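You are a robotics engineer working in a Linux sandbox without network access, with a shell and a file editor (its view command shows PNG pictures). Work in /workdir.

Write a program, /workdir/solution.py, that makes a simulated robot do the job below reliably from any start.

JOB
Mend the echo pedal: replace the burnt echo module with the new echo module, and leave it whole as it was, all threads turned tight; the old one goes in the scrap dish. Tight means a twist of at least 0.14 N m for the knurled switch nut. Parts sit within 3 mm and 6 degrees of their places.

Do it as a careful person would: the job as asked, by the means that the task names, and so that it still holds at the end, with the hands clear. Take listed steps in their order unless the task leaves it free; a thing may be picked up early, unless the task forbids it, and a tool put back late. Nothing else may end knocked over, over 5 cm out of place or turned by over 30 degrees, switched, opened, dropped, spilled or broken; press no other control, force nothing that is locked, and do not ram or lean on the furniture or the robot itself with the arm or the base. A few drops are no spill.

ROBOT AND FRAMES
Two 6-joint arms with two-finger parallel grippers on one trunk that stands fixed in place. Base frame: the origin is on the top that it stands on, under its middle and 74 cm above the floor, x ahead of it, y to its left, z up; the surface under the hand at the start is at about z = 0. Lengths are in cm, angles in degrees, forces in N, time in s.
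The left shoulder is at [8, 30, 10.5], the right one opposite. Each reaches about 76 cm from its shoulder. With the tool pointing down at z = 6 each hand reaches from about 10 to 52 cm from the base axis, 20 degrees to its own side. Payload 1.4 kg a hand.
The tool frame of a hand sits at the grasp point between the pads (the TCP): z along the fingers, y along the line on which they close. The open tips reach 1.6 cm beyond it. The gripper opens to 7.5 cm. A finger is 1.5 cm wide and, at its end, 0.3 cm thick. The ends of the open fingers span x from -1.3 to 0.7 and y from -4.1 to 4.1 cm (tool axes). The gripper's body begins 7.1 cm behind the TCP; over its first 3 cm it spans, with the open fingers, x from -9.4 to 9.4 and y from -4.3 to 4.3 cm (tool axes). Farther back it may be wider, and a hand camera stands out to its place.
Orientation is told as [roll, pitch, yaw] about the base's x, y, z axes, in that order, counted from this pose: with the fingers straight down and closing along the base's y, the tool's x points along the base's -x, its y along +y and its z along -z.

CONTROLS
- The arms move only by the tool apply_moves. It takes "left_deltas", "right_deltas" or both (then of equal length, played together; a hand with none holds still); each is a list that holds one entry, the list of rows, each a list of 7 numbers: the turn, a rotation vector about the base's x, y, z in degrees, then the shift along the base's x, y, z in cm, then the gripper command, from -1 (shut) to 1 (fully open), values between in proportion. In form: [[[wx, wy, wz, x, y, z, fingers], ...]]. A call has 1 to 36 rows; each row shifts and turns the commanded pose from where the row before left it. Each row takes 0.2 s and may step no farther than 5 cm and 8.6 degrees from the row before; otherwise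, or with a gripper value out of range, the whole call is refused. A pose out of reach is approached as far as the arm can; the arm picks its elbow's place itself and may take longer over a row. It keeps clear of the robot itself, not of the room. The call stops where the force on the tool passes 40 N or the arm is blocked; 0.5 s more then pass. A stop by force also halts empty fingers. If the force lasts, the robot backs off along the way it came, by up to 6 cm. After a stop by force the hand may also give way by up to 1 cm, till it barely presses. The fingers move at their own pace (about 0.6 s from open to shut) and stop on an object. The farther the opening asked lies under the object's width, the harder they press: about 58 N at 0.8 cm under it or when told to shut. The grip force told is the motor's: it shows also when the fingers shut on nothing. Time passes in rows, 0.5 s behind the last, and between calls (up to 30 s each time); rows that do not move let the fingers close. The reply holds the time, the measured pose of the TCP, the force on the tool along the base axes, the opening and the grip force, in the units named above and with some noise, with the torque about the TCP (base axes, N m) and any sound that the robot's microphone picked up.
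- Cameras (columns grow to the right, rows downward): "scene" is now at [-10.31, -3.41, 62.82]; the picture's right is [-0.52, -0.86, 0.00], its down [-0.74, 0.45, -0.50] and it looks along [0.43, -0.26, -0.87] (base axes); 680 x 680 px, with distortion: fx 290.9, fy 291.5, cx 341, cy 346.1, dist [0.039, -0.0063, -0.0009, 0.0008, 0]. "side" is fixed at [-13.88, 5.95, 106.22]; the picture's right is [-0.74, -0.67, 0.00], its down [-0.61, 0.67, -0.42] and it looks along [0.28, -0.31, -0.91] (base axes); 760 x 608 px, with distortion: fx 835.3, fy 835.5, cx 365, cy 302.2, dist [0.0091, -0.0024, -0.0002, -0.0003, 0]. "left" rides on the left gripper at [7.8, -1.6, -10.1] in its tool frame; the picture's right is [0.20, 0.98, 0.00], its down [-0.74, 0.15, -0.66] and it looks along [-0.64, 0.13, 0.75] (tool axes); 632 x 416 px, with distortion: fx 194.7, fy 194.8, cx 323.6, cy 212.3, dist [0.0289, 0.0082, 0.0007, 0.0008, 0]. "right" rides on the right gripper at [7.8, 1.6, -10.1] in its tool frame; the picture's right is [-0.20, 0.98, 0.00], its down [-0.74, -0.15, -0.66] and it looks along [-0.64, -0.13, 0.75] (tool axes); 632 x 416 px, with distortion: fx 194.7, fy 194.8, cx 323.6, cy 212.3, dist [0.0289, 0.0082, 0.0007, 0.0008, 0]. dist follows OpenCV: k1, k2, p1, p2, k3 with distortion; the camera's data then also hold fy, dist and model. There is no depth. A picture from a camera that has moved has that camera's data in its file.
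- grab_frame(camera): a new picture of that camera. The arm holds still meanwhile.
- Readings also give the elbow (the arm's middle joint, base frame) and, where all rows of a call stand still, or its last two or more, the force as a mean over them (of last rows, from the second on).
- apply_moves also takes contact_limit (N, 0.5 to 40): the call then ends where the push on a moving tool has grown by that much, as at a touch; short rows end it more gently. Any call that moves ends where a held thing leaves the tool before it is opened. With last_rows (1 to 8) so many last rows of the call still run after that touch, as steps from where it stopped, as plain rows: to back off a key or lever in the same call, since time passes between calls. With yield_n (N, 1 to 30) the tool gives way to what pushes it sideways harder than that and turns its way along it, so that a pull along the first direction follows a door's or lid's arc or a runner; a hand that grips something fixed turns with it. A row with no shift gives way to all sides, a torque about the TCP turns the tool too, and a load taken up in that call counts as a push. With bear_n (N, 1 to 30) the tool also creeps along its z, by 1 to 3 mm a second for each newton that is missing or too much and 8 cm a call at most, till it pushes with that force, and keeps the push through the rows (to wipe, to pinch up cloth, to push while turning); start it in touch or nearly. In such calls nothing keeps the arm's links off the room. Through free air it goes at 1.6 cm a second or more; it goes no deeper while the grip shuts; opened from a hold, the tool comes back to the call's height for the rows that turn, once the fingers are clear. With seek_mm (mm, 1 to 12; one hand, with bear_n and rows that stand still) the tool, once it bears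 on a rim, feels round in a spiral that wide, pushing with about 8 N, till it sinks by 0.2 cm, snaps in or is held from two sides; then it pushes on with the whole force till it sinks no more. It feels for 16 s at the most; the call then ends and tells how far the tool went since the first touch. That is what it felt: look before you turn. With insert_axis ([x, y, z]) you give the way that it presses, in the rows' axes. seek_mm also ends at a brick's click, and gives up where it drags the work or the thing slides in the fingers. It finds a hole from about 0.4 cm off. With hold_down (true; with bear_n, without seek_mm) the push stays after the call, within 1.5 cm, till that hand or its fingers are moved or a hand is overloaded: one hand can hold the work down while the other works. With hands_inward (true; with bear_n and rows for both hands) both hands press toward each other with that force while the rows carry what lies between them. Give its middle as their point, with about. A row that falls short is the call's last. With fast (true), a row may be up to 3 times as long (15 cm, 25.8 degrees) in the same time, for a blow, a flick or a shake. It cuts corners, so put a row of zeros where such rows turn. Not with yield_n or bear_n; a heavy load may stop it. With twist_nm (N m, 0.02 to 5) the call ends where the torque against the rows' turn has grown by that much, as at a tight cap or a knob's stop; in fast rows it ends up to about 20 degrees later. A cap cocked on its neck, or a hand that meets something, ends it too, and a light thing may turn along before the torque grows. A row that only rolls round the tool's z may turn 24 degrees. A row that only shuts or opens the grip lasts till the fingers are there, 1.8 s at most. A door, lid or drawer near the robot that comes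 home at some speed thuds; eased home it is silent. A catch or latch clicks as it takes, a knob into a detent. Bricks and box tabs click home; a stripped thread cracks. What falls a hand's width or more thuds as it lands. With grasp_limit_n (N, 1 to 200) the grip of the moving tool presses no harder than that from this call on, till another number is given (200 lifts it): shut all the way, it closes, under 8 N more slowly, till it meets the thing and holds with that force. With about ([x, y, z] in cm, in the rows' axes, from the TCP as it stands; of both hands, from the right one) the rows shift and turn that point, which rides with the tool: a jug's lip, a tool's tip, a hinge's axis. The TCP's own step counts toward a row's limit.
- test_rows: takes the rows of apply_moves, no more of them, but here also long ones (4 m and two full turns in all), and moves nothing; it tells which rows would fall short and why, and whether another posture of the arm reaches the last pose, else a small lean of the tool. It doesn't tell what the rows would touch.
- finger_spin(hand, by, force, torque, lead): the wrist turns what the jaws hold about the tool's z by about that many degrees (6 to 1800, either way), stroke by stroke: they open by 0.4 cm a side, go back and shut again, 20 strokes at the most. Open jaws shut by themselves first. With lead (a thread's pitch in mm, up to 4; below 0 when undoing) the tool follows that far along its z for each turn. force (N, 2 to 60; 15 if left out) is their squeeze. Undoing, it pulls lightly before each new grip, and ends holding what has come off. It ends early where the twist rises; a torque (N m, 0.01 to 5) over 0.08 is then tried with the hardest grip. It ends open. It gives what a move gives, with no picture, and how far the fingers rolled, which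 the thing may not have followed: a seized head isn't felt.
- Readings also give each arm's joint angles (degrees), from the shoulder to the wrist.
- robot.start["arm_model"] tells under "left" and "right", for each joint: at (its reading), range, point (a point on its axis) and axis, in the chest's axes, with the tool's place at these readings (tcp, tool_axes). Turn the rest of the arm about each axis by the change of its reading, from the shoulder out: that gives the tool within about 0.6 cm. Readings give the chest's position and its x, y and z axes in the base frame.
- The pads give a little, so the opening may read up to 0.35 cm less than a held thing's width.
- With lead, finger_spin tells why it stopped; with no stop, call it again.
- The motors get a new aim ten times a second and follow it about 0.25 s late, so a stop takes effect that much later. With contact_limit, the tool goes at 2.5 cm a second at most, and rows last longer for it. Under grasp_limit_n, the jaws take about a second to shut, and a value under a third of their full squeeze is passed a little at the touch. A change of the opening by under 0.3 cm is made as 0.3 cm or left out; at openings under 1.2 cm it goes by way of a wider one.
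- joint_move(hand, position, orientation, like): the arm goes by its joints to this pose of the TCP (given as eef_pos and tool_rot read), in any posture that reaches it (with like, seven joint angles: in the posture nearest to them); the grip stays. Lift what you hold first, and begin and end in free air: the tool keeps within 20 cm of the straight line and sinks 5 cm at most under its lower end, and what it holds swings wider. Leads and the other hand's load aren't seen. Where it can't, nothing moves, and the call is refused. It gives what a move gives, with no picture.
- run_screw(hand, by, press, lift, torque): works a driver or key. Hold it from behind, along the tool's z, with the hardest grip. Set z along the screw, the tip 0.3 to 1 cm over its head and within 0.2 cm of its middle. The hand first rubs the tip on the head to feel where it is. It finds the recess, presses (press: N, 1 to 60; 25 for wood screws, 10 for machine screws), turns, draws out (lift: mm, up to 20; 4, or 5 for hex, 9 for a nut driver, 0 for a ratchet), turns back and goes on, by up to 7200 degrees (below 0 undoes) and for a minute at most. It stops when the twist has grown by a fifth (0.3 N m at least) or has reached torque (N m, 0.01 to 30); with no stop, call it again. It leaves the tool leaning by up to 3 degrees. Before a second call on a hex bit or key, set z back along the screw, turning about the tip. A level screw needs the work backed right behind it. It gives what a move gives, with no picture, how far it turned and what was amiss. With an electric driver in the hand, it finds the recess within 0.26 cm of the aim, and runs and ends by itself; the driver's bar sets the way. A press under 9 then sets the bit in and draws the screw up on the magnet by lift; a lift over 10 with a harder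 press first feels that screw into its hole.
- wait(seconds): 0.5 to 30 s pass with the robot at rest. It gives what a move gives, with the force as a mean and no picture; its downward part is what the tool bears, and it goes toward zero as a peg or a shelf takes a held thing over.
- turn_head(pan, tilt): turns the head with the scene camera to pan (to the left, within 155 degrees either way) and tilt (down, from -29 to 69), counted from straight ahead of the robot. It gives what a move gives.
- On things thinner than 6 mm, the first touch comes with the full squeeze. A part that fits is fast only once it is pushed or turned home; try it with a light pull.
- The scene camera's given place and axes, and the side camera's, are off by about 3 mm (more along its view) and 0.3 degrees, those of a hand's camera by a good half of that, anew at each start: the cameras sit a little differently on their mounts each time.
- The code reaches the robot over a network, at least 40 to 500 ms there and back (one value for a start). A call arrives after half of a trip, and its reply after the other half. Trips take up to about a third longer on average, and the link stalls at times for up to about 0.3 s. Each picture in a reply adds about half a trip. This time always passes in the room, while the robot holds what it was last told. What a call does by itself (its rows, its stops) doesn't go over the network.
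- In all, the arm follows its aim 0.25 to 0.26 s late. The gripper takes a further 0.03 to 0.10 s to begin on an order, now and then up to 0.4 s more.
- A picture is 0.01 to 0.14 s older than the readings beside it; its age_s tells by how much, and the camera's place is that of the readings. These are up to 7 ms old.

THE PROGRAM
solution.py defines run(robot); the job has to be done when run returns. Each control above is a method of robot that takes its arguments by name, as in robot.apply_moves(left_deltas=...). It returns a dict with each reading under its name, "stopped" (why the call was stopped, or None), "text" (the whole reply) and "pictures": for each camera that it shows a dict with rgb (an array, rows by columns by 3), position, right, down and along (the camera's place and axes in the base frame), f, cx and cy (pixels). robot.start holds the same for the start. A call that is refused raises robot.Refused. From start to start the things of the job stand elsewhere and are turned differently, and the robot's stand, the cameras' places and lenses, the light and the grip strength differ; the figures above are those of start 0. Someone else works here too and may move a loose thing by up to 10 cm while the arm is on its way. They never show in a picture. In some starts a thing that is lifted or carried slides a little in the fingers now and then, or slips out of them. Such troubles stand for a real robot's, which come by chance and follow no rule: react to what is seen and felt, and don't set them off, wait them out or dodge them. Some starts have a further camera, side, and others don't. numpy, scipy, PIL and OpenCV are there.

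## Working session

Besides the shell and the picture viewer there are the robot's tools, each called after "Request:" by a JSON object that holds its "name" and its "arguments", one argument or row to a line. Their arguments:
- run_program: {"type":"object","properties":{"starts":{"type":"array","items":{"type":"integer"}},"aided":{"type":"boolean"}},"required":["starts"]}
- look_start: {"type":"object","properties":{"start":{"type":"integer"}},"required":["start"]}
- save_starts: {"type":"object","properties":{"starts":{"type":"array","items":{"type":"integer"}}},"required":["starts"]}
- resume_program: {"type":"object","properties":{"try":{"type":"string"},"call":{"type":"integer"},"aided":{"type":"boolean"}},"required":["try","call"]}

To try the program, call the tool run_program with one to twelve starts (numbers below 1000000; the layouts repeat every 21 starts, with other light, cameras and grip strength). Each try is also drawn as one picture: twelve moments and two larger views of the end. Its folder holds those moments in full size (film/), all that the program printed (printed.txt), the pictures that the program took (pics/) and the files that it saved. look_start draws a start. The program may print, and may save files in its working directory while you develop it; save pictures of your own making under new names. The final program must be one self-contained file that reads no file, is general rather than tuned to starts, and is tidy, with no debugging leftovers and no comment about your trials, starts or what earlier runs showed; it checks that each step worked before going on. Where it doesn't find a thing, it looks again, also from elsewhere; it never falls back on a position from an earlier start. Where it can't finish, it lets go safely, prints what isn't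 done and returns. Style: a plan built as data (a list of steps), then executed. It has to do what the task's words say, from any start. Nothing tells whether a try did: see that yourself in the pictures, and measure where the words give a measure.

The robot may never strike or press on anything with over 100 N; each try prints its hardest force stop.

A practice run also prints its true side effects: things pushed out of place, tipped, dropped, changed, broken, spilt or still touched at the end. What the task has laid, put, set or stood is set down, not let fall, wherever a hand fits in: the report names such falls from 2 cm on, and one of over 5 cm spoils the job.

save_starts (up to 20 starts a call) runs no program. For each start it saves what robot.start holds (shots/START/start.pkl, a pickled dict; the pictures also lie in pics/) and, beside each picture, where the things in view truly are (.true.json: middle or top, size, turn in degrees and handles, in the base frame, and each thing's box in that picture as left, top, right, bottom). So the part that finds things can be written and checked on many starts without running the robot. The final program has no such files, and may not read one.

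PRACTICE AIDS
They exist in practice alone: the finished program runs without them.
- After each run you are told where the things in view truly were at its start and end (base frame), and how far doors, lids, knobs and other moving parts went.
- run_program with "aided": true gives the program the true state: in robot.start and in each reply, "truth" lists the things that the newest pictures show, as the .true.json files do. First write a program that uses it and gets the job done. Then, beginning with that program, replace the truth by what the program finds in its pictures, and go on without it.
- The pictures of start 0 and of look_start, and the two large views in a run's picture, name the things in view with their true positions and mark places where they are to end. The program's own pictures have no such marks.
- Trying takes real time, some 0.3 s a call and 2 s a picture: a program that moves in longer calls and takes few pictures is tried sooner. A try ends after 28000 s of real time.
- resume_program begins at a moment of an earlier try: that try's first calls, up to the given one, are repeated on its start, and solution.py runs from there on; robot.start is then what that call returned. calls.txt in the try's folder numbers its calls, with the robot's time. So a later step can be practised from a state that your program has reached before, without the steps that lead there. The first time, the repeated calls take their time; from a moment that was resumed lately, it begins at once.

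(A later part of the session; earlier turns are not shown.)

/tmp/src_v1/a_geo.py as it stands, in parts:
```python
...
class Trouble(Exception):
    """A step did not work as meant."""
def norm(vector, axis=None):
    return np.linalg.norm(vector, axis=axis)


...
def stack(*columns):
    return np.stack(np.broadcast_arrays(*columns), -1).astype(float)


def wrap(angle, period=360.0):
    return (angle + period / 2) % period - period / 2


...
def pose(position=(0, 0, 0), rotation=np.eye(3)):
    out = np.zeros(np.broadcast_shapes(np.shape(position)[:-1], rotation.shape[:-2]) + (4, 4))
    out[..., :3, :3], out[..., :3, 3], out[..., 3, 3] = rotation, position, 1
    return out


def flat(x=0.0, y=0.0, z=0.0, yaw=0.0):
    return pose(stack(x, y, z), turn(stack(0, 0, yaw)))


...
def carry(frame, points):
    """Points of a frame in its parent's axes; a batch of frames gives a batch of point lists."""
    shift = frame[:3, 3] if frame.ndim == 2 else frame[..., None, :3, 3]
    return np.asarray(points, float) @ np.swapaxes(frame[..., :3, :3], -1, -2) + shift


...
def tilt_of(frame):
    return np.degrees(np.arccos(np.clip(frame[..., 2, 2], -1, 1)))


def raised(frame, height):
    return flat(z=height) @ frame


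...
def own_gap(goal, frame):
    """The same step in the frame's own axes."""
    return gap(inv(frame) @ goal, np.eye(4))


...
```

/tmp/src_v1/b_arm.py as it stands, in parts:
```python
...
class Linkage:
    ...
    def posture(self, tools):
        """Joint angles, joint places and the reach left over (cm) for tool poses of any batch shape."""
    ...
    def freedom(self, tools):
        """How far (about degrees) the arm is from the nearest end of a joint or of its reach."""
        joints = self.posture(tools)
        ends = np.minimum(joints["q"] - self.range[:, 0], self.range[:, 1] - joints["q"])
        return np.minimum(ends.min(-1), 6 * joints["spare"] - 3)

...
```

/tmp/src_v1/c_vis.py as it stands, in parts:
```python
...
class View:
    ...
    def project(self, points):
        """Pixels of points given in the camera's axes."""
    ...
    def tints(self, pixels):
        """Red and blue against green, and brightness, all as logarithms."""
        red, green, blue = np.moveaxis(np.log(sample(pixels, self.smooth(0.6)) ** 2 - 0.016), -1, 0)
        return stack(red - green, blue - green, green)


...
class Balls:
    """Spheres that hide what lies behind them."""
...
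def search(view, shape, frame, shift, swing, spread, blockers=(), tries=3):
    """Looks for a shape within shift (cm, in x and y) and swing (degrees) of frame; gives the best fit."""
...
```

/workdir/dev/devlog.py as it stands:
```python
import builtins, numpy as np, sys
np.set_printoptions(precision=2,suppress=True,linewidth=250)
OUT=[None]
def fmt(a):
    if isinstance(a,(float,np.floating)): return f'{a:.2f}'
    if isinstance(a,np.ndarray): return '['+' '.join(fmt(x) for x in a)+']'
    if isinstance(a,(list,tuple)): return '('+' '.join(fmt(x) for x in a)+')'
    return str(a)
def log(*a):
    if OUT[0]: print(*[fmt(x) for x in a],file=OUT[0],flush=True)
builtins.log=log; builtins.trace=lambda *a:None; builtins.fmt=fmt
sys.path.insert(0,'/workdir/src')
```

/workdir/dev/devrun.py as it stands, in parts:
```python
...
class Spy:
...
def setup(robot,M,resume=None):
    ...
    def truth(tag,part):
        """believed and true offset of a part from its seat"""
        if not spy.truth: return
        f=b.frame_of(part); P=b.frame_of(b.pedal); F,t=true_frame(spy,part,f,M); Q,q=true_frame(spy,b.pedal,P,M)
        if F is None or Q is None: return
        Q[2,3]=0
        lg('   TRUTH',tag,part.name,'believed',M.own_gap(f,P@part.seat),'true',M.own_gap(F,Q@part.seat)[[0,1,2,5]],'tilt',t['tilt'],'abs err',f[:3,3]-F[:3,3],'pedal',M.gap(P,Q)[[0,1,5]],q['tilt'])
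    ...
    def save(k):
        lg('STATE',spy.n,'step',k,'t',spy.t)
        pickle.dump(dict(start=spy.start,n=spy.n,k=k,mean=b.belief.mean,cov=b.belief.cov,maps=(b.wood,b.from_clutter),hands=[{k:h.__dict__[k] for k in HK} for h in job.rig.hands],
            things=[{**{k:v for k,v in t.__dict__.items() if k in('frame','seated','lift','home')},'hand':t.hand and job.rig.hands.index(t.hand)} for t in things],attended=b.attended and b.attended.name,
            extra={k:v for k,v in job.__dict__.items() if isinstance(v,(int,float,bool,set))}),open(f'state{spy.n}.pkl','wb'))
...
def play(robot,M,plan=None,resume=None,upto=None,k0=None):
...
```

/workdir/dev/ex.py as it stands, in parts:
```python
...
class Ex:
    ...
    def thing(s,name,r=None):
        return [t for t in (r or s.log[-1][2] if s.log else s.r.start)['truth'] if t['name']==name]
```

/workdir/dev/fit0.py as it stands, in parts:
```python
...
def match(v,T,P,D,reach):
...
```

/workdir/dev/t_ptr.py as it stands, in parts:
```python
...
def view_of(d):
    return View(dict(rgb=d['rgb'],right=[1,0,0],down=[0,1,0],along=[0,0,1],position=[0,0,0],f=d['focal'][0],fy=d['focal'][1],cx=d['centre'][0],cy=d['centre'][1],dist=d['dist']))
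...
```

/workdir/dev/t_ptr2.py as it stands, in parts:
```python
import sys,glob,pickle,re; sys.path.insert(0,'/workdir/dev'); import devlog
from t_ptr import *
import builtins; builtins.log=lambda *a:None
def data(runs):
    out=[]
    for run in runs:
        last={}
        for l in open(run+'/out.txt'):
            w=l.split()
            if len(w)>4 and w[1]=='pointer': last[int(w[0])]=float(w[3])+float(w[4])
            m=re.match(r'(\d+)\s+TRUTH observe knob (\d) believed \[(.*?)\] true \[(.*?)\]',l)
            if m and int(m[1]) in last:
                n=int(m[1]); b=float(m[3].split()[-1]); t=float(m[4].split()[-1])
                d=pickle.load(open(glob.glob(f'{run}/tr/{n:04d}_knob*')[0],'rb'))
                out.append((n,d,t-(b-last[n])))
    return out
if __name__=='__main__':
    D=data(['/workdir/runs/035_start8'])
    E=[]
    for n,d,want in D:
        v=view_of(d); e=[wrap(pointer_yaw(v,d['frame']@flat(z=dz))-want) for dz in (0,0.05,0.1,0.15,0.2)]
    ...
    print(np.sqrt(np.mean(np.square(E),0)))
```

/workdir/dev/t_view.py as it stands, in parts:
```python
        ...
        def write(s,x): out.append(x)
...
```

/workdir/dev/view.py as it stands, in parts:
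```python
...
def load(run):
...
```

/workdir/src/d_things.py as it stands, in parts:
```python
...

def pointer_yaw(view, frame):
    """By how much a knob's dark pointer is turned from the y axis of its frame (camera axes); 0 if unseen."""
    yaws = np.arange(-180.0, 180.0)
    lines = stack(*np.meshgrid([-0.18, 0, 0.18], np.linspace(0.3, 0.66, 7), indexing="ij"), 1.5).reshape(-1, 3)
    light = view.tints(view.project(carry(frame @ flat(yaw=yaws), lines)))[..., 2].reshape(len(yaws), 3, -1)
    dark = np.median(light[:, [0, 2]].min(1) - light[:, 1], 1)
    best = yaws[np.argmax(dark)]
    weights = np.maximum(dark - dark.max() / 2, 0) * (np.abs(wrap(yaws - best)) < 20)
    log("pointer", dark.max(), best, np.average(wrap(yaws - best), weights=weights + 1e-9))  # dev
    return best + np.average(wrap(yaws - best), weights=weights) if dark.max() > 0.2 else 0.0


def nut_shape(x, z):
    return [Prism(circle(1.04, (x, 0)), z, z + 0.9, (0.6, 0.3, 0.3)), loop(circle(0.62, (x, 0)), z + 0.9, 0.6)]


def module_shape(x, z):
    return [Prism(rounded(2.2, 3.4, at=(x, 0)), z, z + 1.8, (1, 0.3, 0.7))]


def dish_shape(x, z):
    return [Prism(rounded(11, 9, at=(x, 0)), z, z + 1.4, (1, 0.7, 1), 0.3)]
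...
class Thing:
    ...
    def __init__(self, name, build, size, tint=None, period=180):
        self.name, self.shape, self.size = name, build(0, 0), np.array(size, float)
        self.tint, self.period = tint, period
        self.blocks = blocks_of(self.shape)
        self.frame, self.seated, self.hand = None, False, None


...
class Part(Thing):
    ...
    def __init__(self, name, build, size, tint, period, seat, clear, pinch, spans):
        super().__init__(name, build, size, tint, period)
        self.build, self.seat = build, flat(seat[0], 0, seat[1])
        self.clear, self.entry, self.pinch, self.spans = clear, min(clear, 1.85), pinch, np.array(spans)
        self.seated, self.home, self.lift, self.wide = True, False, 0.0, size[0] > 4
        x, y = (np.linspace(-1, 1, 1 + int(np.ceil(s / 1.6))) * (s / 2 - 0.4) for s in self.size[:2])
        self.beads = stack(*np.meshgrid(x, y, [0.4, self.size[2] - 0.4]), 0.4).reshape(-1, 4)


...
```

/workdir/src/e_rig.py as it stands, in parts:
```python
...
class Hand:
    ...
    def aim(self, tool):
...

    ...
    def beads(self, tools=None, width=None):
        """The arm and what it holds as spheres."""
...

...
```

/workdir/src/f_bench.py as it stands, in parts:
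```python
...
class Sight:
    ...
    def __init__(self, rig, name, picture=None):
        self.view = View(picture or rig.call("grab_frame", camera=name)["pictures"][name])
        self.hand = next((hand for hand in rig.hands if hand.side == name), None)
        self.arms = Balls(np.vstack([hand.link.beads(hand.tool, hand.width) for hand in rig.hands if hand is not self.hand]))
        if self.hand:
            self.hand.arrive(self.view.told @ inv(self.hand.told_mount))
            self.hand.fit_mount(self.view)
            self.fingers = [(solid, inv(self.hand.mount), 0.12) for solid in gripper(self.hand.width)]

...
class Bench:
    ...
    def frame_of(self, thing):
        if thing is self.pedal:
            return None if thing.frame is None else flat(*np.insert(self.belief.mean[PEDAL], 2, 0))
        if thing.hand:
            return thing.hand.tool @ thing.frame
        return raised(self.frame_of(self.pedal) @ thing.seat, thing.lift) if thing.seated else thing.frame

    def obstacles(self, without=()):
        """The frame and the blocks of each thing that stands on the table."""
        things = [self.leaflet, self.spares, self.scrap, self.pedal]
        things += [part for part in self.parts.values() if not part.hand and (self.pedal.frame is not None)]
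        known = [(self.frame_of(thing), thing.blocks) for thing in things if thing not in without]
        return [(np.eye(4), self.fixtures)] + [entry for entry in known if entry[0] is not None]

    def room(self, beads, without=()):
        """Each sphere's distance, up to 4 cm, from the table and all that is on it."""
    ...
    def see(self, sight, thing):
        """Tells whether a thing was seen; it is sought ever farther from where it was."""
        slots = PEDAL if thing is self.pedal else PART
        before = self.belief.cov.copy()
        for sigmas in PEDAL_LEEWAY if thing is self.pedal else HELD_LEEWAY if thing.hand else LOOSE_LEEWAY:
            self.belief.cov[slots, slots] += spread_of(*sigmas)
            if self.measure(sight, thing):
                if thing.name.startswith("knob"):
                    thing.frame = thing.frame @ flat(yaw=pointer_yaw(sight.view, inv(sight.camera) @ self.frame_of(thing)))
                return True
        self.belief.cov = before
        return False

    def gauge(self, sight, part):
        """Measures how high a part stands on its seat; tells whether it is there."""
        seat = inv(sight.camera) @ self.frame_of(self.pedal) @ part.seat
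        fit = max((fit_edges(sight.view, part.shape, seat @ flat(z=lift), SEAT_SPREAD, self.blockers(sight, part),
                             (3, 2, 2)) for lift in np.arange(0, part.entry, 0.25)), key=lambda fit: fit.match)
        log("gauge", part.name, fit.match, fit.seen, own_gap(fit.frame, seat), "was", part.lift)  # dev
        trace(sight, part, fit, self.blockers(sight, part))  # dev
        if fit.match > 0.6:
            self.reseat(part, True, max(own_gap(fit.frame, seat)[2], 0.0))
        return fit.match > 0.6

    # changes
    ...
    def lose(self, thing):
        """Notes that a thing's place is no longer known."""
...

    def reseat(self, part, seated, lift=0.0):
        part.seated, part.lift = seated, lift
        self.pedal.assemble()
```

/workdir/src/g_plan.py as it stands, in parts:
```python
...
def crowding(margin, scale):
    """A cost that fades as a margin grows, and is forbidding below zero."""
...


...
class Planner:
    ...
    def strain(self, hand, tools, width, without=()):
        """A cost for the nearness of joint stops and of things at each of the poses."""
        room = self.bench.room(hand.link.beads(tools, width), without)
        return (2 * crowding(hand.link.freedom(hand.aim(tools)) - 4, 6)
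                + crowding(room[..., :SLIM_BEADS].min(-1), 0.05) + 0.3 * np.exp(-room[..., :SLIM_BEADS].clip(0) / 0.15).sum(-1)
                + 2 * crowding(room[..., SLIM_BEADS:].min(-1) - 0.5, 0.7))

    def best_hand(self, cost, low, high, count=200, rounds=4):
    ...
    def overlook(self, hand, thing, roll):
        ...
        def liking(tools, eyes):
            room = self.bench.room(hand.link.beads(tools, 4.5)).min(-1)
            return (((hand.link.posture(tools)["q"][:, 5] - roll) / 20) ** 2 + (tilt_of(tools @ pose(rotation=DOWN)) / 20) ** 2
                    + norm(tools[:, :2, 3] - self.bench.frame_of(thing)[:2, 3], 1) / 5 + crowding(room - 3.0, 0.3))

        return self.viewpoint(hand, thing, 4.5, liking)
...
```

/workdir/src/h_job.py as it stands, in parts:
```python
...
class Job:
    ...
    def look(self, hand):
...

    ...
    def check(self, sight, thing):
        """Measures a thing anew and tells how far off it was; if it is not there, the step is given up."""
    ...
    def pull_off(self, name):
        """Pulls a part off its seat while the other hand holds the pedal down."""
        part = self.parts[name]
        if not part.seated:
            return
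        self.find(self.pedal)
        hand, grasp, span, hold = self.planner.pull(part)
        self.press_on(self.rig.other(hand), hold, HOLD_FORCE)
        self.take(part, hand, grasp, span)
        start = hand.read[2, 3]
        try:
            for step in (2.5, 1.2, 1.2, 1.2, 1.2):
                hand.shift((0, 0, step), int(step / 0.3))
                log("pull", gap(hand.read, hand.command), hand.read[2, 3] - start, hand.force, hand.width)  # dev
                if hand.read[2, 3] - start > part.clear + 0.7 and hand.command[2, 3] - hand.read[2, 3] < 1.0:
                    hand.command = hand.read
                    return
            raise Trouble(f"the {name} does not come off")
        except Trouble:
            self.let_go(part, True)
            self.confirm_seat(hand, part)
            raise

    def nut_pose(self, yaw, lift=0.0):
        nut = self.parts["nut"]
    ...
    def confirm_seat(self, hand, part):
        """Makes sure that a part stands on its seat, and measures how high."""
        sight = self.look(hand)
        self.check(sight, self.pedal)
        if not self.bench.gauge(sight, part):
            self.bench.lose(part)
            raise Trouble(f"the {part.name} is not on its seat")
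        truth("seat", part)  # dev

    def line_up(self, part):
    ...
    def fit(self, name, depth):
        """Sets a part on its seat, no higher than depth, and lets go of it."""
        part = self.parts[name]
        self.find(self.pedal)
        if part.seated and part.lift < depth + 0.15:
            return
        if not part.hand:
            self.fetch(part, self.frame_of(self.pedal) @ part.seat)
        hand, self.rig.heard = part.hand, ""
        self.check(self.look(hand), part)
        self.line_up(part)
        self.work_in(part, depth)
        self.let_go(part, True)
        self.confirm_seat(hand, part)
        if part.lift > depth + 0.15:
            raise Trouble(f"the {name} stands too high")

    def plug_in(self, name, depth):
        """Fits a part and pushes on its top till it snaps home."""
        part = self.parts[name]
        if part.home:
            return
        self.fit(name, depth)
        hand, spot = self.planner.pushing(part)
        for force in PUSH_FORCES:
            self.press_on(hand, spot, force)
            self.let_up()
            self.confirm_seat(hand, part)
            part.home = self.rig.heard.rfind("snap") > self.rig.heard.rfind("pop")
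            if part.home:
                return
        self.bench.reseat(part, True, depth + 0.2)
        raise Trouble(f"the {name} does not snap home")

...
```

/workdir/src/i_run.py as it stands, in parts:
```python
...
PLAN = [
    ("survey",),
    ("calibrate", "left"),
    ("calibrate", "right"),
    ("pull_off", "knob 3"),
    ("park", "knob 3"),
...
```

```bash
cd /workdir; python - <<'E'
import re
def sub(path, old, new, count=1):
    s=open(path).read(); assert s.count(old)>=1,(path,old); assert count!=1 or s.count(old)==1,(path,old); open(path,'w').write(s.replace(old,new))
s=open('src/d_things.py').read()
a=s.index('def pointer_yaw'); b=s.index('def nut_shape')
s=s[:a]+'''def pointer_yaw(view, frame):
    """By how much a knob's dark pointer is turned from the y axis of its frame (camera axes); 0 if unseen."""
    def light(yaws, asides, radii):
        points = stack(*np.meshgrid(asides, radii, indexing="ij"), 1.59).reshape(-1, 3)
        pixels = view.project(carry(frame @ flat(yaw=yaws), points))
        return view.tints(pixels)[..., 2].reshape(len(yaws), len(asides), len(radii))

    yaws, asides, radii = np.arange(-180.0, 180.0, 2), np.linspace(-0.2, 0.2, 21), np.linspace(0.1, 0.62, 12)
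    bands = light(yaws, [-0.18, 0, 0.18], radii[3:])
    dark = np.median(bands[:, [0, 2]].min(1) - bands[:, 1], 1)
    yaw = yaws[np.argmax(dark)]
    for _ in range(3):
        band = np.exp(light([yaw], asides, radii)[0])
        weights = np.maximum(0.25 * band.min(0) + 0.75 * band[[0, -1]].min(0) - band, 0) + 1e-9
        middles = np.r_[asides @ weights / weights.sum(0), 0]
        yaw -= np.degrees(np.linalg.lstsq(np.vstack([stack(1, radii), [0.6, 0]]), middles, rcond=None)[0][1])
    log("pointer", dark.max(), yaws[np.argmax(dark)], yaw - yaws[np.argmax(dark)])  # dev
    return float(wrap(yaw)) if dark.max() > 0.25 else 0.0


'''+s[b:]
s=s.replace('''        self.seated, self.home, self.lift, self.wide = True, False, 0.0, size[0] > 4
''','''        self.wide, self.pointed = size[0] > 4, build is knob_shape
        self.seated, self.lift, self.fitted, self.home = True, 0.0, False, False
''')
s=s.replace('''        self.frame, self.seated, self.hand = None, False, None
''','''        self.frame, self.seated, self.hand, self.pointed = None, False, None, False
''')
open('src/d_things.py','w').write(s)

sub('src/f_bench.py','''        return raised(self.frame_of(self.pedal) @ thing.seat, thing.lift) if thing.seated else thing.frame
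''','''        if thing.seated and self.pedal.frame is not None:
            return raised(self.frame_of(self.pedal) @ thing.seat, thing.lift)
        return None if thing.seated else thing.frame
''')
sub('src/f_bench.py','''        things += [part for part in self.parts.values() if not part.hand and (self.pedal.frame is not None)]
''','''        things += [part for part in self.parts.values() if not part.hand]
''')
sub('src/f_bench.py','''                if thing.name.startswith("knob"):
                    thing.frame = thing.frame @ flat(yaw=pointer_yaw(sight.view, inv(sight.camera) @ self.frame_of(thing)))
                return True
''','''                if thing.pointed:
                    thing.frame = thing.frame @ flat(yaw=self.askew(sight, thing))
                return True
''')
sub('src/f_bench.py','''    def gauge(self, sight, part):''','''    def askew(self, sight, part):
        """By how much a part's pointer is turned from where it is thought to point."""
        return pointer_yaw(sight.view, inv(sight.camera) @ self.frame_of(part)) if part.pointed else 0.0

    def gauge(self, sight, part):''')
sub('src/f_bench.py','''        if fit.match > 0.6:
            self.reseat(part, True, max(own_gap(fit.frame, seat)[2], 0.0))
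        return fit.match > 0.6
''','''        if fit.match > 0.5:
            self.reseat(part, True, max(own_gap(fit.frame, seat)[2], 0.0))
        return fit.match > 0.5
''')
sub('src/f_bench.py','''        part.seated, part.lift = seated, lift
''','''        part.seated, part.lift, part.fitted = seated, lift, part.fitted and seated
''')
sub('src/h_job.py','''        """Makes sure that a part stands on its seat, and measures how high."""
        sight = self.look(hand)
        self.check(sight, self.pedal)
        if not self.bench.gauge(sight, part):
            self.bench.lose(part)
            raise Trouble(f"the {part.name} is not on its seat")
        truth("seat", part)  # dev
''','''        """Makes sure that a part stands on its seat, and measures how high; gives the picture that shows it."""
        for _ in range(2):
            sight = self.look(hand)
            self.check(sight, self.pedal)
            if self.bench.gauge(sight, part):
                truth("seat", part)  # dev
                return sight
        self.bench.lose(part)
        raise Trouble(f"the {part.name} is not on its seat")
''')
sub('src/h_job.py','''        if part.seated and part.lift < depth + 0.15:
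            return
''','''        if part.fitted:
            return
''')
sub('src/h_job.py','''        self.confirm_seat(hand, part)
        if part.lift > depth + 0.15:
            raise Trouble(f"the {name} stands too high")
''','''        askew = self.bench.askew(self.confirm_seat(hand, part), part)
        log("askew", askew)  # dev
        part.fitted = part.lift < depth + 0.15 and abs(askew) < 4.0
        if not part.fitted:
            raise Trouble(f"the {name} does not stand right on its seat")
''')
sub('src/h_job.py','''        self.bench.reseat(part, True, depth + 0.2)
''','''        part.fitted = False
''')
sub('dev/devrun.py',"('frame','seated','lift','home')","('frame','seated','lift','home','fitted')")
E
python - <<'E'
import sys; sys.path.insert(0,'/workdir/dev')
from t_ptr2 import *
D=data(['/workdir/runs/035_start8'])
print(np.round([wrap(pointer_yaw(view_of(d),d['frame'])-want) for n,d,want in D],1))
# seated views
for n,w in ((675,8),(691,8),(730,-13),(745,-13),(785,-14)):
    for f in glob.glob(f'/workdir/runs/035_start8/tr/{n:04d}_knob*'):
        d=pickle.load(open(f,'rb')); print(n,w,pointer_yaw(view_of(d),d['frame']))
import pickle
T=pickle.load(open('/workdir/tmp/truth.pkl','rb'))
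print([int(wrap(t['new echo module']['yaw']-t['echo pedal base']['yaw'])) for t in T.values() if 'new echo module' in t])
E
```

```text
[ 1.5  0.4  0.6  0.4  0.4 -1.3 -0.5 -0.3 -0.  -0.3  0.8  1.2  0.4  0.1  0.9]
675 8 8.161646719080153
691 8 9.226940480457273
730 -13 -12.099383679893606
745 -13 -12.514969927477239
785 -14 -12.41440559187916
[-24, 37, -59, -26, -31, 15, 23, 15, -18, 6, -14, -30, 48, 21, -29, -17, 9, 25, 24, -19, -10, -24, 37, -59, -26, -31, 15, 23, 15, -18, 6, -14, -30, 48, 21, -29, -17, 9, 25, 24]
```

```bash
cd /workdir; df -h . | tail -1; du -sh runs; cat > build.py <<'E'
"""Joins src/*.py into one self-contained file."""
import glob, re, sys
HEAD = '''"""Mends the echo pedal: takes it apart, swaps the echo module and puts it together again.

The things are found by fitting their edges in the pictures. The same fits tell the errors of the arms' joints,
so that a hand is led by what its camera sees. PLAN, at the end, lists the steps; each one checks its result.
"""
'''
parts = []
for path in sorted(glob.glob('/workdir/src/[a-z]_*.py')):
    lines = [l for l in open(path).read().split('\n') if not l.rstrip().endswith('# dev') and not re.match(r'from [a-z]_\w+ import \*', l)]
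    parts.append('\n'.join(lines).strip('\n'))
text = HEAD + '\n\n\n'.join(parts) + '\n'
for n, l in enumerate(text.split('\n'), 1):
    if len(l) > 120: print('long', n, len(l), l.strip()[:60])
    if re.search(r'\b(log|trace|truth|save)\(', l) and 'np.log' not in l: print('dev left', n, l)
compile(text, 'solution.py', 'exec')
open(sys.argv[1] if len(sys.argv) > 1 else '/workdir/solution.py', 'w').write(text)
print(len(text.split('\n')), 'lines')
E
mv build.py dev/build.py; python dev/build.py /tmp/sol_test.py; cat > dev/stub.sh <<'E'
#!/bin/bash
# stub.sh [resume-state] [extra args]
cat > /workdir/solution.py <<F
import sys; sys.path.insert(0,'/workdir/dev')
import devrun
import i_run as M
def run(robot): devrun.play(robot,M,None,${1:-None}${2:+,$2})
F
cd /workdir; python -c "import solution"
E
chmod +x dev/stub.sh; dev/stub.sh; python -m pyflakes /tmp/sol_test.py 2>&1 | head
```

```text
/dev/vda        252G  3.5G   78G   5% /
1.8G	runs
long 886 125 self.arms = Balls(np.vstack([hand.link.beads(hand.tool, hand
long 1167 127 + crowding(room[..., :SLIM_BEADS].min(-1), 0.05) + 0.3 * np.
long 1281 127 return (((hand.link.posture(tools)["q"][:, 5] - roll) / 20) 
1894 lines
python3.13: No module named pyflakes
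```

```bash
cd /workdir; python - <<'E'
def sub(path, old, new):
    s=open(path).read(); assert s.count(old)==1,(path,old); open(path,'w').write(s.replace(old,new))
sub('src/f_bench.py','''        self.arms = Balls(np.vstack([hand.link.beads(hand.tool, hand.width) for hand in rig.hands if hand is not self.hand]))
''','''        others = [hand for hand in rig.hands if hand is not self.hand]
        self.arms = Balls(np.vstack([hand.link.beads(hand.tool, hand.width) for hand in others]))
''')
sub('src/g_plan.py','''        return (2 * crowding(hand.link.freedom(hand.aim(tools)) - 4, 6)
                + crowding(room[..., :SLIM_BEADS].min(-1), 0.05) + 0.3 * np.exp(-room[..., :SLIM_BEADS].clip(0) / 0.15).sum(-1)
                + 2 * crowding(room[..., SLIM_BEADS:].min(-1) - 0.5, 0.7))
''','''        slim, bulky = room[..., :SLIM_BEADS], room[..., SLIM_BEADS:]
        return (2 * crowding(hand.link.freedom(hand.aim(tools)) - 4, 6) + 2 * crowding(bulky.min(-1) - 0.5, 0.7)
                + crowding(slim.min(-1), 0.05) + 0.3 * np.exp(-slim.clip(0) / 0.15).sum(-1))
''')
sub('src/g_plan.py','''            return (((hand.link.posture(tools)["q"][:, 5] - roll) / 20) ** 2 + (tilt_of(tools @ pose(rotation=DOWN)) / 20) ** 2
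                    + norm(tools[:, :2, 3] - self.bench.frame_of(thing)[:2, 3], 1) / 5 + crowding(room - 3.0, 0.3))
''','''            turned = stack(hand.link.posture(tools)["q"][:, 5] - roll, tilt_of(tools @ pose(rotation=DOWN))) / 20
            aside = norm(tools[:, :2, 3] - self.bench.frame_of(thing)[:2, 3], 1)
            return dot(turned, turned) + aside / 5 + crowding(room - 3.0, 0.3)
''')
E
python dev/build.py /tmp/sol_test.py; dev/stub.sh
```

```text
1896 lines
```

Request:
{"name": "run_program", "arguments": {
  "starts": [0,1,3],
  "aided": true
}}

```text
start 0: the program ran to its end; ended at 740 s after 464 calls; force stops 0; side effects: none; picture: runs/036_start0/film.png
truly, at the start (base frame, cm): echo pedal base middle [23.1, -24.9, 2.7], turned -75.0 degrees; echo pedal cover middle [23.1, -24.9, 2.2], turned -75.0 degrees; new echo module middle [13.5, -3.0, 1.3], turned -99.0 degrees; knurled switch nut middle [24.7, -31.0, 4.1], turned -75.0 degrees; pedal knob middle [21.5, -18.9, 4.6], turned -75.0 degrees; pedal knob middle [22.3, -22.0, 4.6], turned -75.0 degrees; pedal knob middle [23.1, -25.1, 4.6], turned -75.0 degrees; scrap dish top [14.4, -46.0, 0.4], turned -113.0 degrees; patch lead middle [34.7, 30.9, 0.7]; power plug middle [46.7, 28.8, 0.9], turned -90.0 degrees; power plug middle [46.7, 32.8, 0.9], turned -90.0 degrees; power plug middle [46.7, 25.6, 0.9], turned -90.0 degrees; patch lead middle [34.7, 23.7, 0.7]; power plug middle [46.7, 36.0, 0.9], turned -90.0 degrees; patch lead tray middle [31.2, 30.8, 0.5], turned -90.0 degrees; patch lead middle [34.7, 38.1, 0.7]
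truly, at the end (base frame, cm): echo pedal base middle [23.0, -24.8, 2.7], turned -76.0 degrees; echo pedal cover middle [28.1, -0.5, 1.6], turned -92.0 degrees; new echo module middle [13.5, -3.0, 1.3], turned -99.0 degrees; knurled switch nut middle [36.1, -41.6, 0.5], turned -33.0 degrees; pedal knob middle [20.4, -7.9, 0.8], turned -72.0 degrees; pedal knob middle [13.7, -16.6, 0.8], turned -90.0 degrees; pedal knob middle [30.4, -40.8, 0.8], turned -67.0 degrees; burnt echo module middle [23.7, -27.8, 2.1], turned -76.0 degrees; scrap dish top [14.4, -46.0, 0.4], turned -113.0 degrees; scrap dish middle [14.4, -46.0, 0.7], turned -113.0 degrees; spares dish middle [13.9, -3.1, 0.7], turned -99.0 degrees; echo pedal leaflet middle [41.7, -10.2, 13.3], turned -94.0 degrees; blue tour t-shirt middle [34.1, -78.7, 4.6], its own corners (two of the hem, then the upper outer ends) [[38.4, -68.8, 0.2], [36.5, -72.0, 0.2], [30.2, -69.0, 3.1], [31.5, -69.1, 0.4]], the middle of its top edge [32.0, -84.5, 7.9], 12% lying open
calibrate: the pedal is not where it seemed to be
pull_off: the right hand was stopped: out of reach
pull_off: the right hand was stopped: out of reach
free: the right hand was stopped: out of reach
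pull_off: the right hand was stopped: out of reach
pull_off: the left hand was stopped: out of reach
pull_off: the fingers did not get hold of the burnt module
pull_off: the left hand was stopped: out of reach
pull_off: the left hand was stopped: out of reach
pull_off: the left hand was stopped: out of reach
pull_off: the left hand was stopped: out of reach
GAVE UP 13 ('pull_off', 'burnt module')

start 1: the program ran to its end; ended at 135 s after 66 calls; force stops 0; side effects: none; picture: runs/036_start1/film.png
truly, at the start (base frame, cm): echo pedal base middle [13.1, -10.9, 2.7], turned -133.0 degrees; echo pedal cover middle [13.1, -10.9, 2.2], turned -133.0 degrees; new echo module middle [15.5, 9.5, 1.3], turned -96.0 degrees; knurled switch nut middle [8.8, -15.4, 4.1], turned -133.0 degrees; pedal knob middle [17.4, -6.4, 4.6], turned -133.0 degrees; pedal knob middle [15.2, -8.7, 4.6], turned -133.0 degrees; pedal knob middle [13.0, -11.0, 4.6], turned -133.0 degrees; scrap dish top [20.9, -41.7, 0.4], turned -111.0 degrees; patch lead middle [34.7, 33.7, 0.7]; power plug middle [46.7, 31.6, 0.9], turned -90.0 degrees; echo pedal leaflet middle [43.3, -24.4, 13.3], turned -76.0 degrees; power plug middle [46.7, 35.6, 0.9], turned -90.0 degrees; power plug middle [46.7, 38.8, 0.9], turned -90.0 degrees; patch lead middle [34.7, 40.9, 0.7]; patch plug middle [24.8, 31.6, 1.1], turned -90.0 degrees; patch lead tray middle [31.2, 40.8, 0.5], turned -90.0 degrees
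truly, at the end (base frame, cm): echo pedal base middle [13.1, -10.8, 2.7], turned -134.0 degrees; echo pedal cover middle [13.1, -10.8, 2.2], turned -134.0 degrees; new echo module middle [15.5, 9.5, 1.3], turned -96.0 degrees; knurled switch nut middle [8.8, -15.4, 4.1], turned -134.0 degrees; pedal knob middle [17.4, -6.3, 4.6], turned -134.0 degrees; pedal knob middle [15.2, -8.6, 4.6], turned -134.0 degrees; pedal knob middle [13.0, -11.0, 4.6], turned -134.0 degrees; scrap dish top [20.9, -41.7, 0.4], turned -111.0 degrees; patch plug middle [24.8, 46.0, 1.1], turned -90.0 degrees; patch plug middle [24.8, 42.8, 1.1], turned -90.0 degrees; patch plug middle [24.8, 50.0, 1.1], turned -90.0 degrees; patch plug middle [24.8, 38.8, 1.1], turned -90.0 degrees; patch plug middle [24.8, 35.6, 1.1], turned -90.0 degrees; patch lead tray middle [31.2, 40.8, 0.5], turned -90.0 degrees; patch plug middle [24.8, 31.6, 1.1], turned -90.0 degrees; scrap dish middle [20.9, -41.7, 0.7], turned -111.0 degrees
pull_off: the left hand was stopped: out of reach
pull_off: the left hand was stopped: out of reach
free: the left hand was stopped: out of reach
pull_off: the left hand was stopped: out of reach
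pull_off: the left hand was stopped: out of reach
pull_off: the right hand was stopped: out of reach
pull_off: the right hand was stopped: out of reach
GAVE UP 3 ('pull_off', 'knob 3')

start 3: the program ran to its end; ended at 797 s after 478 calls; force stops 0; side effects: none; picture: runs/036_start3/film.png
truly, at the start (base frame, cm): echo pedal base middle [23.1, -16.6, 2.7], turned -70.0 degrees; echo pedal cover middle [23.1, -16.6, 2.2], turned -70.0 degrees; new echo module middle [18.5, 0.1, 1.3], turned -96.0 degrees; knurled switch nut middle [25.2, -22.6, 4.1], turned -70.0 degrees; pedal knob middle [21.0, -10.8, 4.6], turned -70.0 degrees; pedal knob middle [22.1, -13.8, 4.6], turned -70.0 degrees; pedal knob middle [23.2, -16.8, 4.6], turned -70.0 degrees; scrap dish top [14.4, -45.7, 0.4], turned -74.0 degrees; patch lead middle [34.7, 30.9, 0.7]; power plug middle [46.7, 28.8, 0.9], turned -90.0 degrees; echo pedal leaflet middle [43.5, -28.9, 13.3], turned -80.0 degrees; power plug middle [46.7, 32.8, 0.9], turned -90.0 degrees; power plug middle [46.7, 25.6, 0.9], turned -90.0 degrees; patch lead middle [34.7, 23.7, 0.7]; power plug middle [46.7, 36.0, 0.9], turned -90.0 degrees; patch lead tray middle [31.2, 30.8, 0.5], turned -90.0 degrees
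truly, at the end (base frame, cm): echo pedal base middle [23.1, -16.7, 2.7], turned -72.0 degrees; echo pedal cover middle [31.8, 0.9, 1.6], turned -88.0 degrees; new echo module middle [18.5, 0.1, 1.3], turned -96.0 degrees; knurled switch nut middle [20.4, -31.5, 0.5], turned -177.0 degrees; pedal knob middle [32.6, 7.9, 3.9], turned -88.0 degrees; pedal knob middle [12.7, -13.4, 0.8], turned -70.0 degrees; pedal knob middle [14.7, -19.5, 0.8], turned -75.0 degrees; burnt echo module middle [24.1, -19.7, 2.1], turned -72.0 degrees; scrap dish top [14.4, -45.7, 0.4], turned -74.0 degrees; patch plug middle [24.8, 40.0, 1.1], turned -90.0 degrees; patch plug middle [24.8, 36.0, 1.1], turned -90.0 degrees; patch plug middle [24.8, 32.8, 1.1], turned -90.0 degrees; spares dish middle [18.9, 0.1, 0.7], turned -96.0 degrees; patch lead middle [34.7, 38.1, 0.7]; patch plug middle [24.8, 28.8, 1.1], turned -90.0 degrees; patch lead tray middle [31.2, 30.8, 0.5], turned -90.0 degrees
pull_off: the knob 1 is not on its seat
pull_off: the pedal is not where it was
pull_off: the pedal is not in sight
pull_off: the pedal is not in sight
pull_off: the pedal is not in sight
pull_off: the pedal is not in sight
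pull_off: the pedal is not in sight
GAVE UP 13 ('pull_off', 'burnt module')
```

```bash
cd /workdir; ls -la --time-style=full-iso runs/036*/state0.pkl runs/036*/out.txt
```

```text
-rw-r--r-- 1 agent agent   29636 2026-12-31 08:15:41.607305956 +0000 runs/036_start0/out.txt
-rw-r--r-- 1 agent agent 4816649 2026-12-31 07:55:36.904339816 +0000 runs/036_start0/state0.pkl
-rw-r--r-- 1 agent agent    5538 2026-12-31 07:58:22.357767794 +0000 runs/036_start1/out.txt
-rw-r--r-- 1 agent agent 4816589 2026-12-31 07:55:37.159586941 +0000 runs/036_start1/state0.pkl
-rw-r--r-- 1 agent agent   24041 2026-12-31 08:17:57.114597173 +0000 runs/036_start3/out.txt
-rw-r--r-- 1 agent agent 4816586 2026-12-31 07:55:35.333642339 +0000 runs/036_start3/state0.pkl
```

```bash
cd /workdir; grep -v -E " (settled|route|mount|STATE) " runs/036_start1/out.txt | cut -c1-260 | head -70; grep -m3 -i "out of reach" runs/036_start1/*.txt | cut -c1-400
```

```text
0 == survey
2 leaflet 0.93 209.00 [44.41 -24.31 -0.07]
6 spot pedal ((0.72 407.10 [13.60 -10.81 0.08]) (0.93 407.30 [13.57 -10.79 0.17]))
6 spot spares dish ((0.91 190.90 [16.64 9.60 -0.82]))
6 spot scrap dish ((0.68 110.40 [21.76 -41.42 -0.20]))
6 == calibrate left
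6 viewpoint left [0.47 -0.63 10.50 -13.68 0.27 -76.04] 5.68
8 measure left pedal 0.92 392 3.56 [2.13 -0.55 0.35 0.33 -3.04 0.86] [1.69 1.72 1.54 2.83 2.33 3.29]
8 viewpoint left [-0.04 1.32 10.52 -4.75 1.14 -134.93] 6.33
10 measure left pedal 0.94 395 0.30 [-0.05 0.02 0.03 0.23 0.03 0.09] [0.30 0.24 0.12 0.56 0.46 0.65]
10 viewpoint left [0.08 0.08 12.19 -11.30 -3.06 -22.92] 5.89
12 measure left pedal 0.90 397 0.78 [-0.03 0.14 -0.02 -0.11 -0.15 0.33] [0.29 0.31 0.27 0.59 0.45 0.62]
12 == calibrate right
12 viewpoint right [-1.12 0.20 10.43 -2.12 -0.83 84.41] 5.83
15 measure right pedal 0.90 306 0.94 [0.12 -0.13 0.32 -0.55 1.06 -1.15] [1.60 1.32 0.92 2.20 2.92 2.85]
15 viewpoint right [-0.04 0.17 10.70 2.10 -2.79 11.03] 5.38
17 measure right pedal 0.89 356 0.74 [0.03 -0.01 -0.05 0.03 -0.34 -0.39] [0.32 0.21 0.21 0.73 0.76 0.68]
17 viewpoint right [0.06 -0.04 11.42 8.66 0.97 130.60] 5.52
19 measure right pedal 0.87 401 1.30 [-0.25 -0.08 0.13 0.10 0.41 0.06] [0.24 0.23 0.16 0.56 0.57 0.64]
19 == pull_off knob 3
19 best right [-107.99 -25.42 3.03 -1.01 33.25 19.87 -0.40] 7.37
22 measure left pedal 0.88 323 1.64 [0.06 -0.12 0.06 -0.07 0.65 0.01] [0.47 0.38 0.37 0.76 0.86 0.77]
27 measure left pedal 0.92 281 0.47 [-0.05 -0.02 0.01 -0.04 0.25 0.13] [0.16 0.11 0.18 0.46 0.49 0.30]
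31 touch left [0.03 -0.03 0.49 0.02 -0.14 0.07] [0.40 -2.00 2.30]
32    !! apply_moves (left hand out of reach, approached as far as the arm can: row 4 (row 4: the arm would meet the robot's body; short by 0.4 cm and 1.0 degrees))
32 TROUBLE pull_off the left hand was stopped: out of reach
33 best right [102.47 16.28 2.61 -0.87 32.79 7.43 6.08] 5.22
35 measure left pedal 0.90 289 0.98 [-0.15 0.15 0.02 0.13 0.01 0.25] [0.31 0.23 0.30 0.51 0.64 0.41]
40 measure left pedal 0.92 287 0.10 [-0.04 0.01 0.01 -0.01 0.05 0.04] [0.21 0.15 0.15 0.36 0.44 0.33]
45 touch left [-0.04 -0.19 0.43 -0.44 0.07 0.10] [-0.60 -1.40 1.80]
46    !! apply_moves (left hand out of reach, approached as far as the arm can: row 9 (row 9: the arm would meet the robot's body; short by 1.0 cm and 2.0 degrees))
46 TROUBLE pull_off the left hand was stopped: out of reach
47    !! apply_moves (left hand out of reach, approached as far as the arm can: row 1 (row 1: the arm would meet the robot's body; short by 0.4 cm and 0.0 degrees))
47 TROUBLE free the left hand was stopped: out of reach
47 best right [104.38 20.79 2.55 -0.84 33.26 0.24 -6.09] 5.39
48    !! apply_moves (left hand out of reach, approached as far as the arm can: row 1 (row 1: the arm would meet the robot's body; short by 1.1 cm and 3.0 degrees))
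48 TROUBLE pull_off the left hand was stopped: out of reach
49 best right [95.90 29.96 -1.09 -1.06 29.21 3.55 -13.29] 7.63
51 measure left pedal 0.91 313 0.58 [-0.10 -0.08 -0.01 -0.04 0.12 -0.16] [0.28 0.22 0.29 0.49 0.59 0.47]
56 measure left pedal 0.85 258 0.19 [-0.00 0.01 0.02 0.09 0.05 -0.11] [0.25 0.20 0.23 0.42 0.52 0.43]
59 touch left [-0.02 0.07 0.44 -0.16 -0.12 -0.02] [-0.80 -0.70 2.50]
60    !! apply_moves (left hand out of reach, approached as far as the arm can: row 6 (row 6: the arm would meet the robot's body; short by 0.9 cm and 2.0 degrees))
60 TROUBLE pull_off the left hand was stopped: out of reach
61 best left [163.04 12.15 3.35 -1.10 13.01 34.59 -89.86] 6.43
63    !! apply_moves (right hand out of reach, approached as far as the arm can: row 15 (row 15: the arm would meet the robot's body; short by 0.3 cm and 2.0 degrees))
63 TROUBLE pull_off the right hand was stopped: out of reach
64 best left [163.79 16.05 3.05 -1.02 4.48 36.20 -69.19] 6.46
65    !! apply_moves (right hand out of reach, approached as far as the arm can: row 5 (row 5: the arm would meet the robot's body; short by 0.8 cm and 5.0 degrees))
65 TROUBLE pull_off the right hand was stopped: out of reach
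runs/036_start1/out.txt:32    !! apply_moves (left hand out of reach, approached as far as the arm can: row 4 (row 4: the arm would meet the robot's body; short by 0.4 cm and 1.0 degrees))
runs/036_start1/out.txt:32 TROUBLE pull_off the left hand was stopped: out of reach
runs/036_start1/out.txt:46    !! apply_moves (left hand out of reach, approached as far as the arm can: row 9 (row 9: the arm would meet the robot's body; short by 1.0 cm and 2.0 degrees))
runs/036_start1/printed.txt:pull_off: the left hand was stopped: out of reach
runs/036_start1/printed.txt:pull_off: the left hand was stopped: out of reach
runs/036_start1/printed.txt:free: the left hand was stopped: out of reach
```

View /workdir/runs/036_start1/film.png

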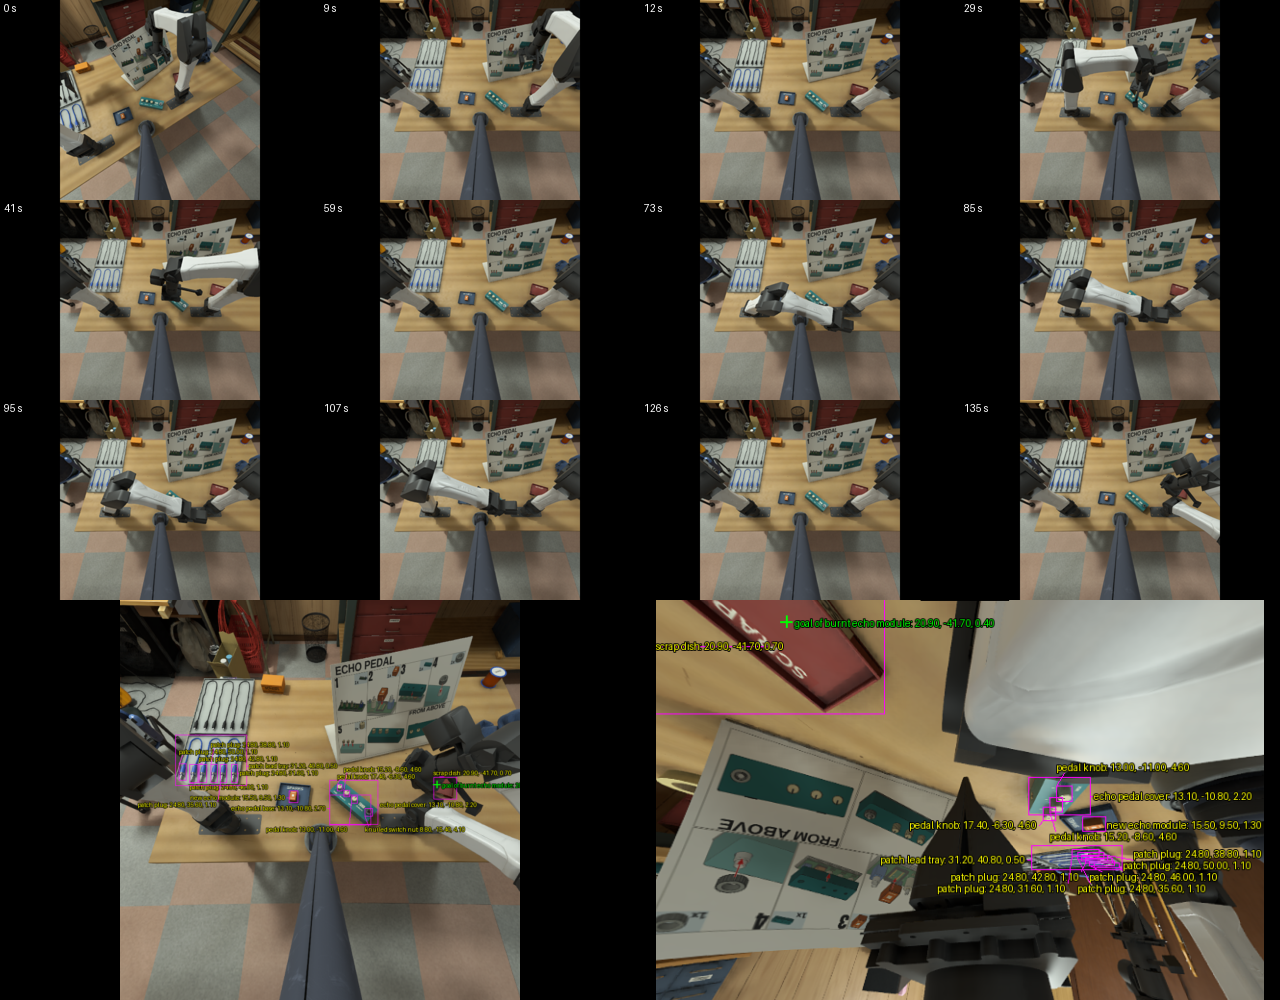

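```bash
cd /workdir; grep -E "==|!!|TROUBLE|best|spot|gauge|lift test" runs/036_start0/out.txt | cut -c1-200 | head -110
```

```text
0 == survey
6 spot pedal ((0.70 402.50 [22.58 -24.60 -0.30]) (0.94 406.50 [22.54 -24.59 -0.20]))
6 spot spares dish ((0.89 169.90 [13.63 -2.81 -0.93]))
6 spot scrap dish ()
7 spot scrap dish ()
9 spot scrap dish ()
10 spot scrap dish ()
13 spot scrap dish ((0.90 190.90 [14.37 -46.44 -0.92]))
13 == calibrate left
20 TROUBLE calibrate the pedal is not where it seemed to be
22 spot pedal ()
23 spot pedal ((0.71 321.30 [22.54 -24.54 -0.22]) (0.90 275.50 [22.53 -24.55 -0.17]))
29 == calibrate right
36 == pull_off knob 3
36 best right [-48.55 28.32 -3.74 1.35 -13.61 -30.94 85.69] 8.34
48    !! apply_moves (right hand out of reach, approached as far as the arm can: row 15 (row 15: the arm would meet the robot's body; short by 0.5 cm and 2.0 degrees))
61    !! apply_moves (heard: pop)
61 == park knob 3
75 == pull_off knob 2
75 best left [3.21 -34.16 0.96 -0.91 2.33 28.91 -56.41] 7.18
102    !! apply_moves (heard: pop)
103 == park knob 2
117 == pull_off knob 1
117 best left [-11.10 -27.81 -1.51 -0.93 26.42 26.41 40.55] 6.42
129    !! apply_moves (right hand out of reach, approached as far as the arm can: row 7 (row 7: the arm would meet the robot's body; short by 0.6 cm and 2.0 degrees))
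129 TROUBLE pull_off the right hand was stopped: out of reach
130 best left [115.10 26.66 -2.15 -0.72 25.98 13.39 18.69] 5.44
139    !! apply_moves (right hand out of reach, approached as far as the arm can: row 6 (row 6: the arm would meet the robot's body; short by 0.7 cm and 2.0 degrees))
139 TROUBLE pull_off the right hand was stopped: out of reach
140    !! apply_moves (right hand out of reach, approached as far as the arm can: row 1 (row 1: the arm would meet the robot's body; short by 0.5 cm and 0.0 degrees))
140 TROUBLE free the right hand was stopped: out of reach
140 best left [16.33 -29.75 -0.09 1.18 12.30 26.94 71.98] 6.88
152    !! apply_moves (right hand out of reach, approached as far as the arm can: row 6 (row 6: the arm would meet the robot's body; short by 0.4 cm and 1.0 degrees))
152 TROUBLE pull_off the right hand was stopped: out of reach
153 best left [116.22 20.98 -1.44 0.60 12.25 29.80 59.33] 5.87
179    !! apply_moves (heard: pop)
180 == park knob 1
194 == unscrew nut
194 best right [38.87 150.19 -7.09 0.74 12.09 -25.63 102.06] 4.43
207 gauge nut 0.93 36.30 [-0.01 -0.00 0.05 -0.00 -0.00 -0.00] was 0.00
209 gauge nut 0.71 36.00 [-0.01 -0.01 0.05 0.01 -0.00 0.00] was 0.05
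215 gauge nut 0.66 36.00 [-0.01 0.00 0.12 -0.00 -0.01 0.00] was 0.05
222 gauge nut 0.75 36.00 [-0.01 -0.00 0.20 0.01 -0.00 -0.00] was 0.12
229 gauge nut 0.68 36.00 [-0.01 -0.01 0.23 0.01 -0.01 -0.00] was 0.20
237 gauge nut 0.78 36.30 [-0.00 0.01 0.31 -0.00 -0.01 0.00] was 0.23
244 gauge nut 0.71 36.00 [-0.00 -0.01 0.33 0.00 -0.00 0.00] was 0.31
251 gauge nut 0.74 38.40 [-0.00 -0.00 0.39 -0.00 -0.01 0.00] was 0.33
256 lift test 0.17
260 gauge nut 0.70 40.80 [-0.01 0.00 0.47 -0.00 -0.01 0.00] was 0.39
265 lift test 0.13
269 gauge nut 0.75 43.20 [-0.01 -0.01 0.51 0.00 -0.01 0.00] was 0.47
274 lift test 0.18
278 gauge nut 0.69 43.20 [-0.00 -0.01 0.54 0.01 -0.00 0.00] was 0.51
283 lift test 0.17
287 gauge nut 0.79 43.50 [-0.00 -0.01 0.57 -0.00 -0.01 0.00] was 0.54
292 lift test 0.12
296 gauge nut 0.83 44.40 [-0.01 -0.01 0.61 0.00 -0.01 0.00] was 0.57
301 lift test 0.19
305 gauge nut 0.89 45.60 [-0.00 -0.01 0.63 -0.00 -0.01 0.00] was 0.61
310 lift test 0.26
314 gauge nut 0.81 45.60 [-0.01 -0.01 0.67 -0.00 -0.01 -0.00] was 0.63
320 lift test 0.22
324 gauge nut 0.80 45.90 [-0.00 -0.00 0.71 -0.01 -0.02 -0.00] was 0.67
330 lift test 0.86
331 lift test 1.87
332 == park nut
346 == lift_off cover
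346 best right [96.87 0.05 -0.13] 0.12
363 == park cover
372 == pull_off burnt module
372 best right [-5.71 16.13 -0.82 -1.08 8.99 -37.81 -98.55] 7.78
383    !! apply_moves (left hand out of reach, approached as far as the arm can: row 1 (row 1: the arm would meet the other arm; short by 0.4 cm and 0.0 degrees))
384    !! apply_moves (left hand out of reach, approached as far as the arm can: row 1 (row 1: the arm would meet the other arm; short by 0.4 cm and 0.0 degrees))
385    !! apply_moves (left hand out of reach, approached as far as the arm can: row 1 (row 1: the arm would meet the other arm; short by 0.3 cm and 0.0 degrees))
387    !! apply_moves (left hand out of reach, approached as far as the arm can: row 1 (row 1: the arm would meet the robot's body; short by 2.2 cm and 5.0 degrees))
387 TROUBLE pull_off the left hand was stopped: out of reach
388 best right [-28.15 26.16 -2.71 1.47 -14.73 -32.86 87.72] 9.90
407 TROUBLE pull_off the fingers did not get hold of the burnt module
411 best right [22.17 10.11 -2.39 -1.41 10.51 -35.41 -93.96] 8.74
423    !! apply_moves (left hand out of reach, approached as far as the arm can: row 1 (row 1: the arm would meet the robot's body; short by 2.1 cm and 5.0 degrees))
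423 TROUBLE pull_off the left hand was stopped: out of reach
424 best right [-36.59 12.44 -2.79 -1.49 3.75 -30.54 -97.04] 9.33
436    !! apply_moves (left hand out of reach, approached as far as the arm can: row 1 (row 1: the arm would meet the robot's body; short by 1.4 cm and 3.0 degrees))
436 TROUBLE pull_off the left hand was stopped: out of reach
437 best right [-18.10 16.93 -2.40 -1.45 3.89 -28.76 -100.09] 9.23
450    !! apply_moves (left hand out of reach, approached as far as the arm can: row 1 (row 1: the arm would meet the robot's body; short by 1.5 cm and 3.0 degrees))
450 TROUBLE pull_off the left hand was stopped: out of reach
451 best right [41.13 8.18 -1.45 -1.19 10.52 -37.14 -92.13] 8.13
459    !! apply_moves (left hand out of reach, approached as far as the arm can: row 1 (row 1: the arm would meet the other arm; short by 0.5 cm and 0.0 degrees))
460    !! apply_moves (left hand out of reach, approached as far as the arm can: row 1 (row 1: the arm would meet the other arm; short by 0.5 cm and 0.0 degrees))
461    !! apply_moves (left hand out of reach, approached as far as the arm can: row 1 (row 1: the arm would meet the other arm; short by 0.5 cm and 0.0 degrees))
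463    !! apply_moves (left hand out of reach, approached as far as the arm can: row 1 (row 1: the arm would meet the other arm; short by 2.2 cm and 5.0 degrees))
463 TROUBLE pull_off the left hand was stopped: out of reach
```

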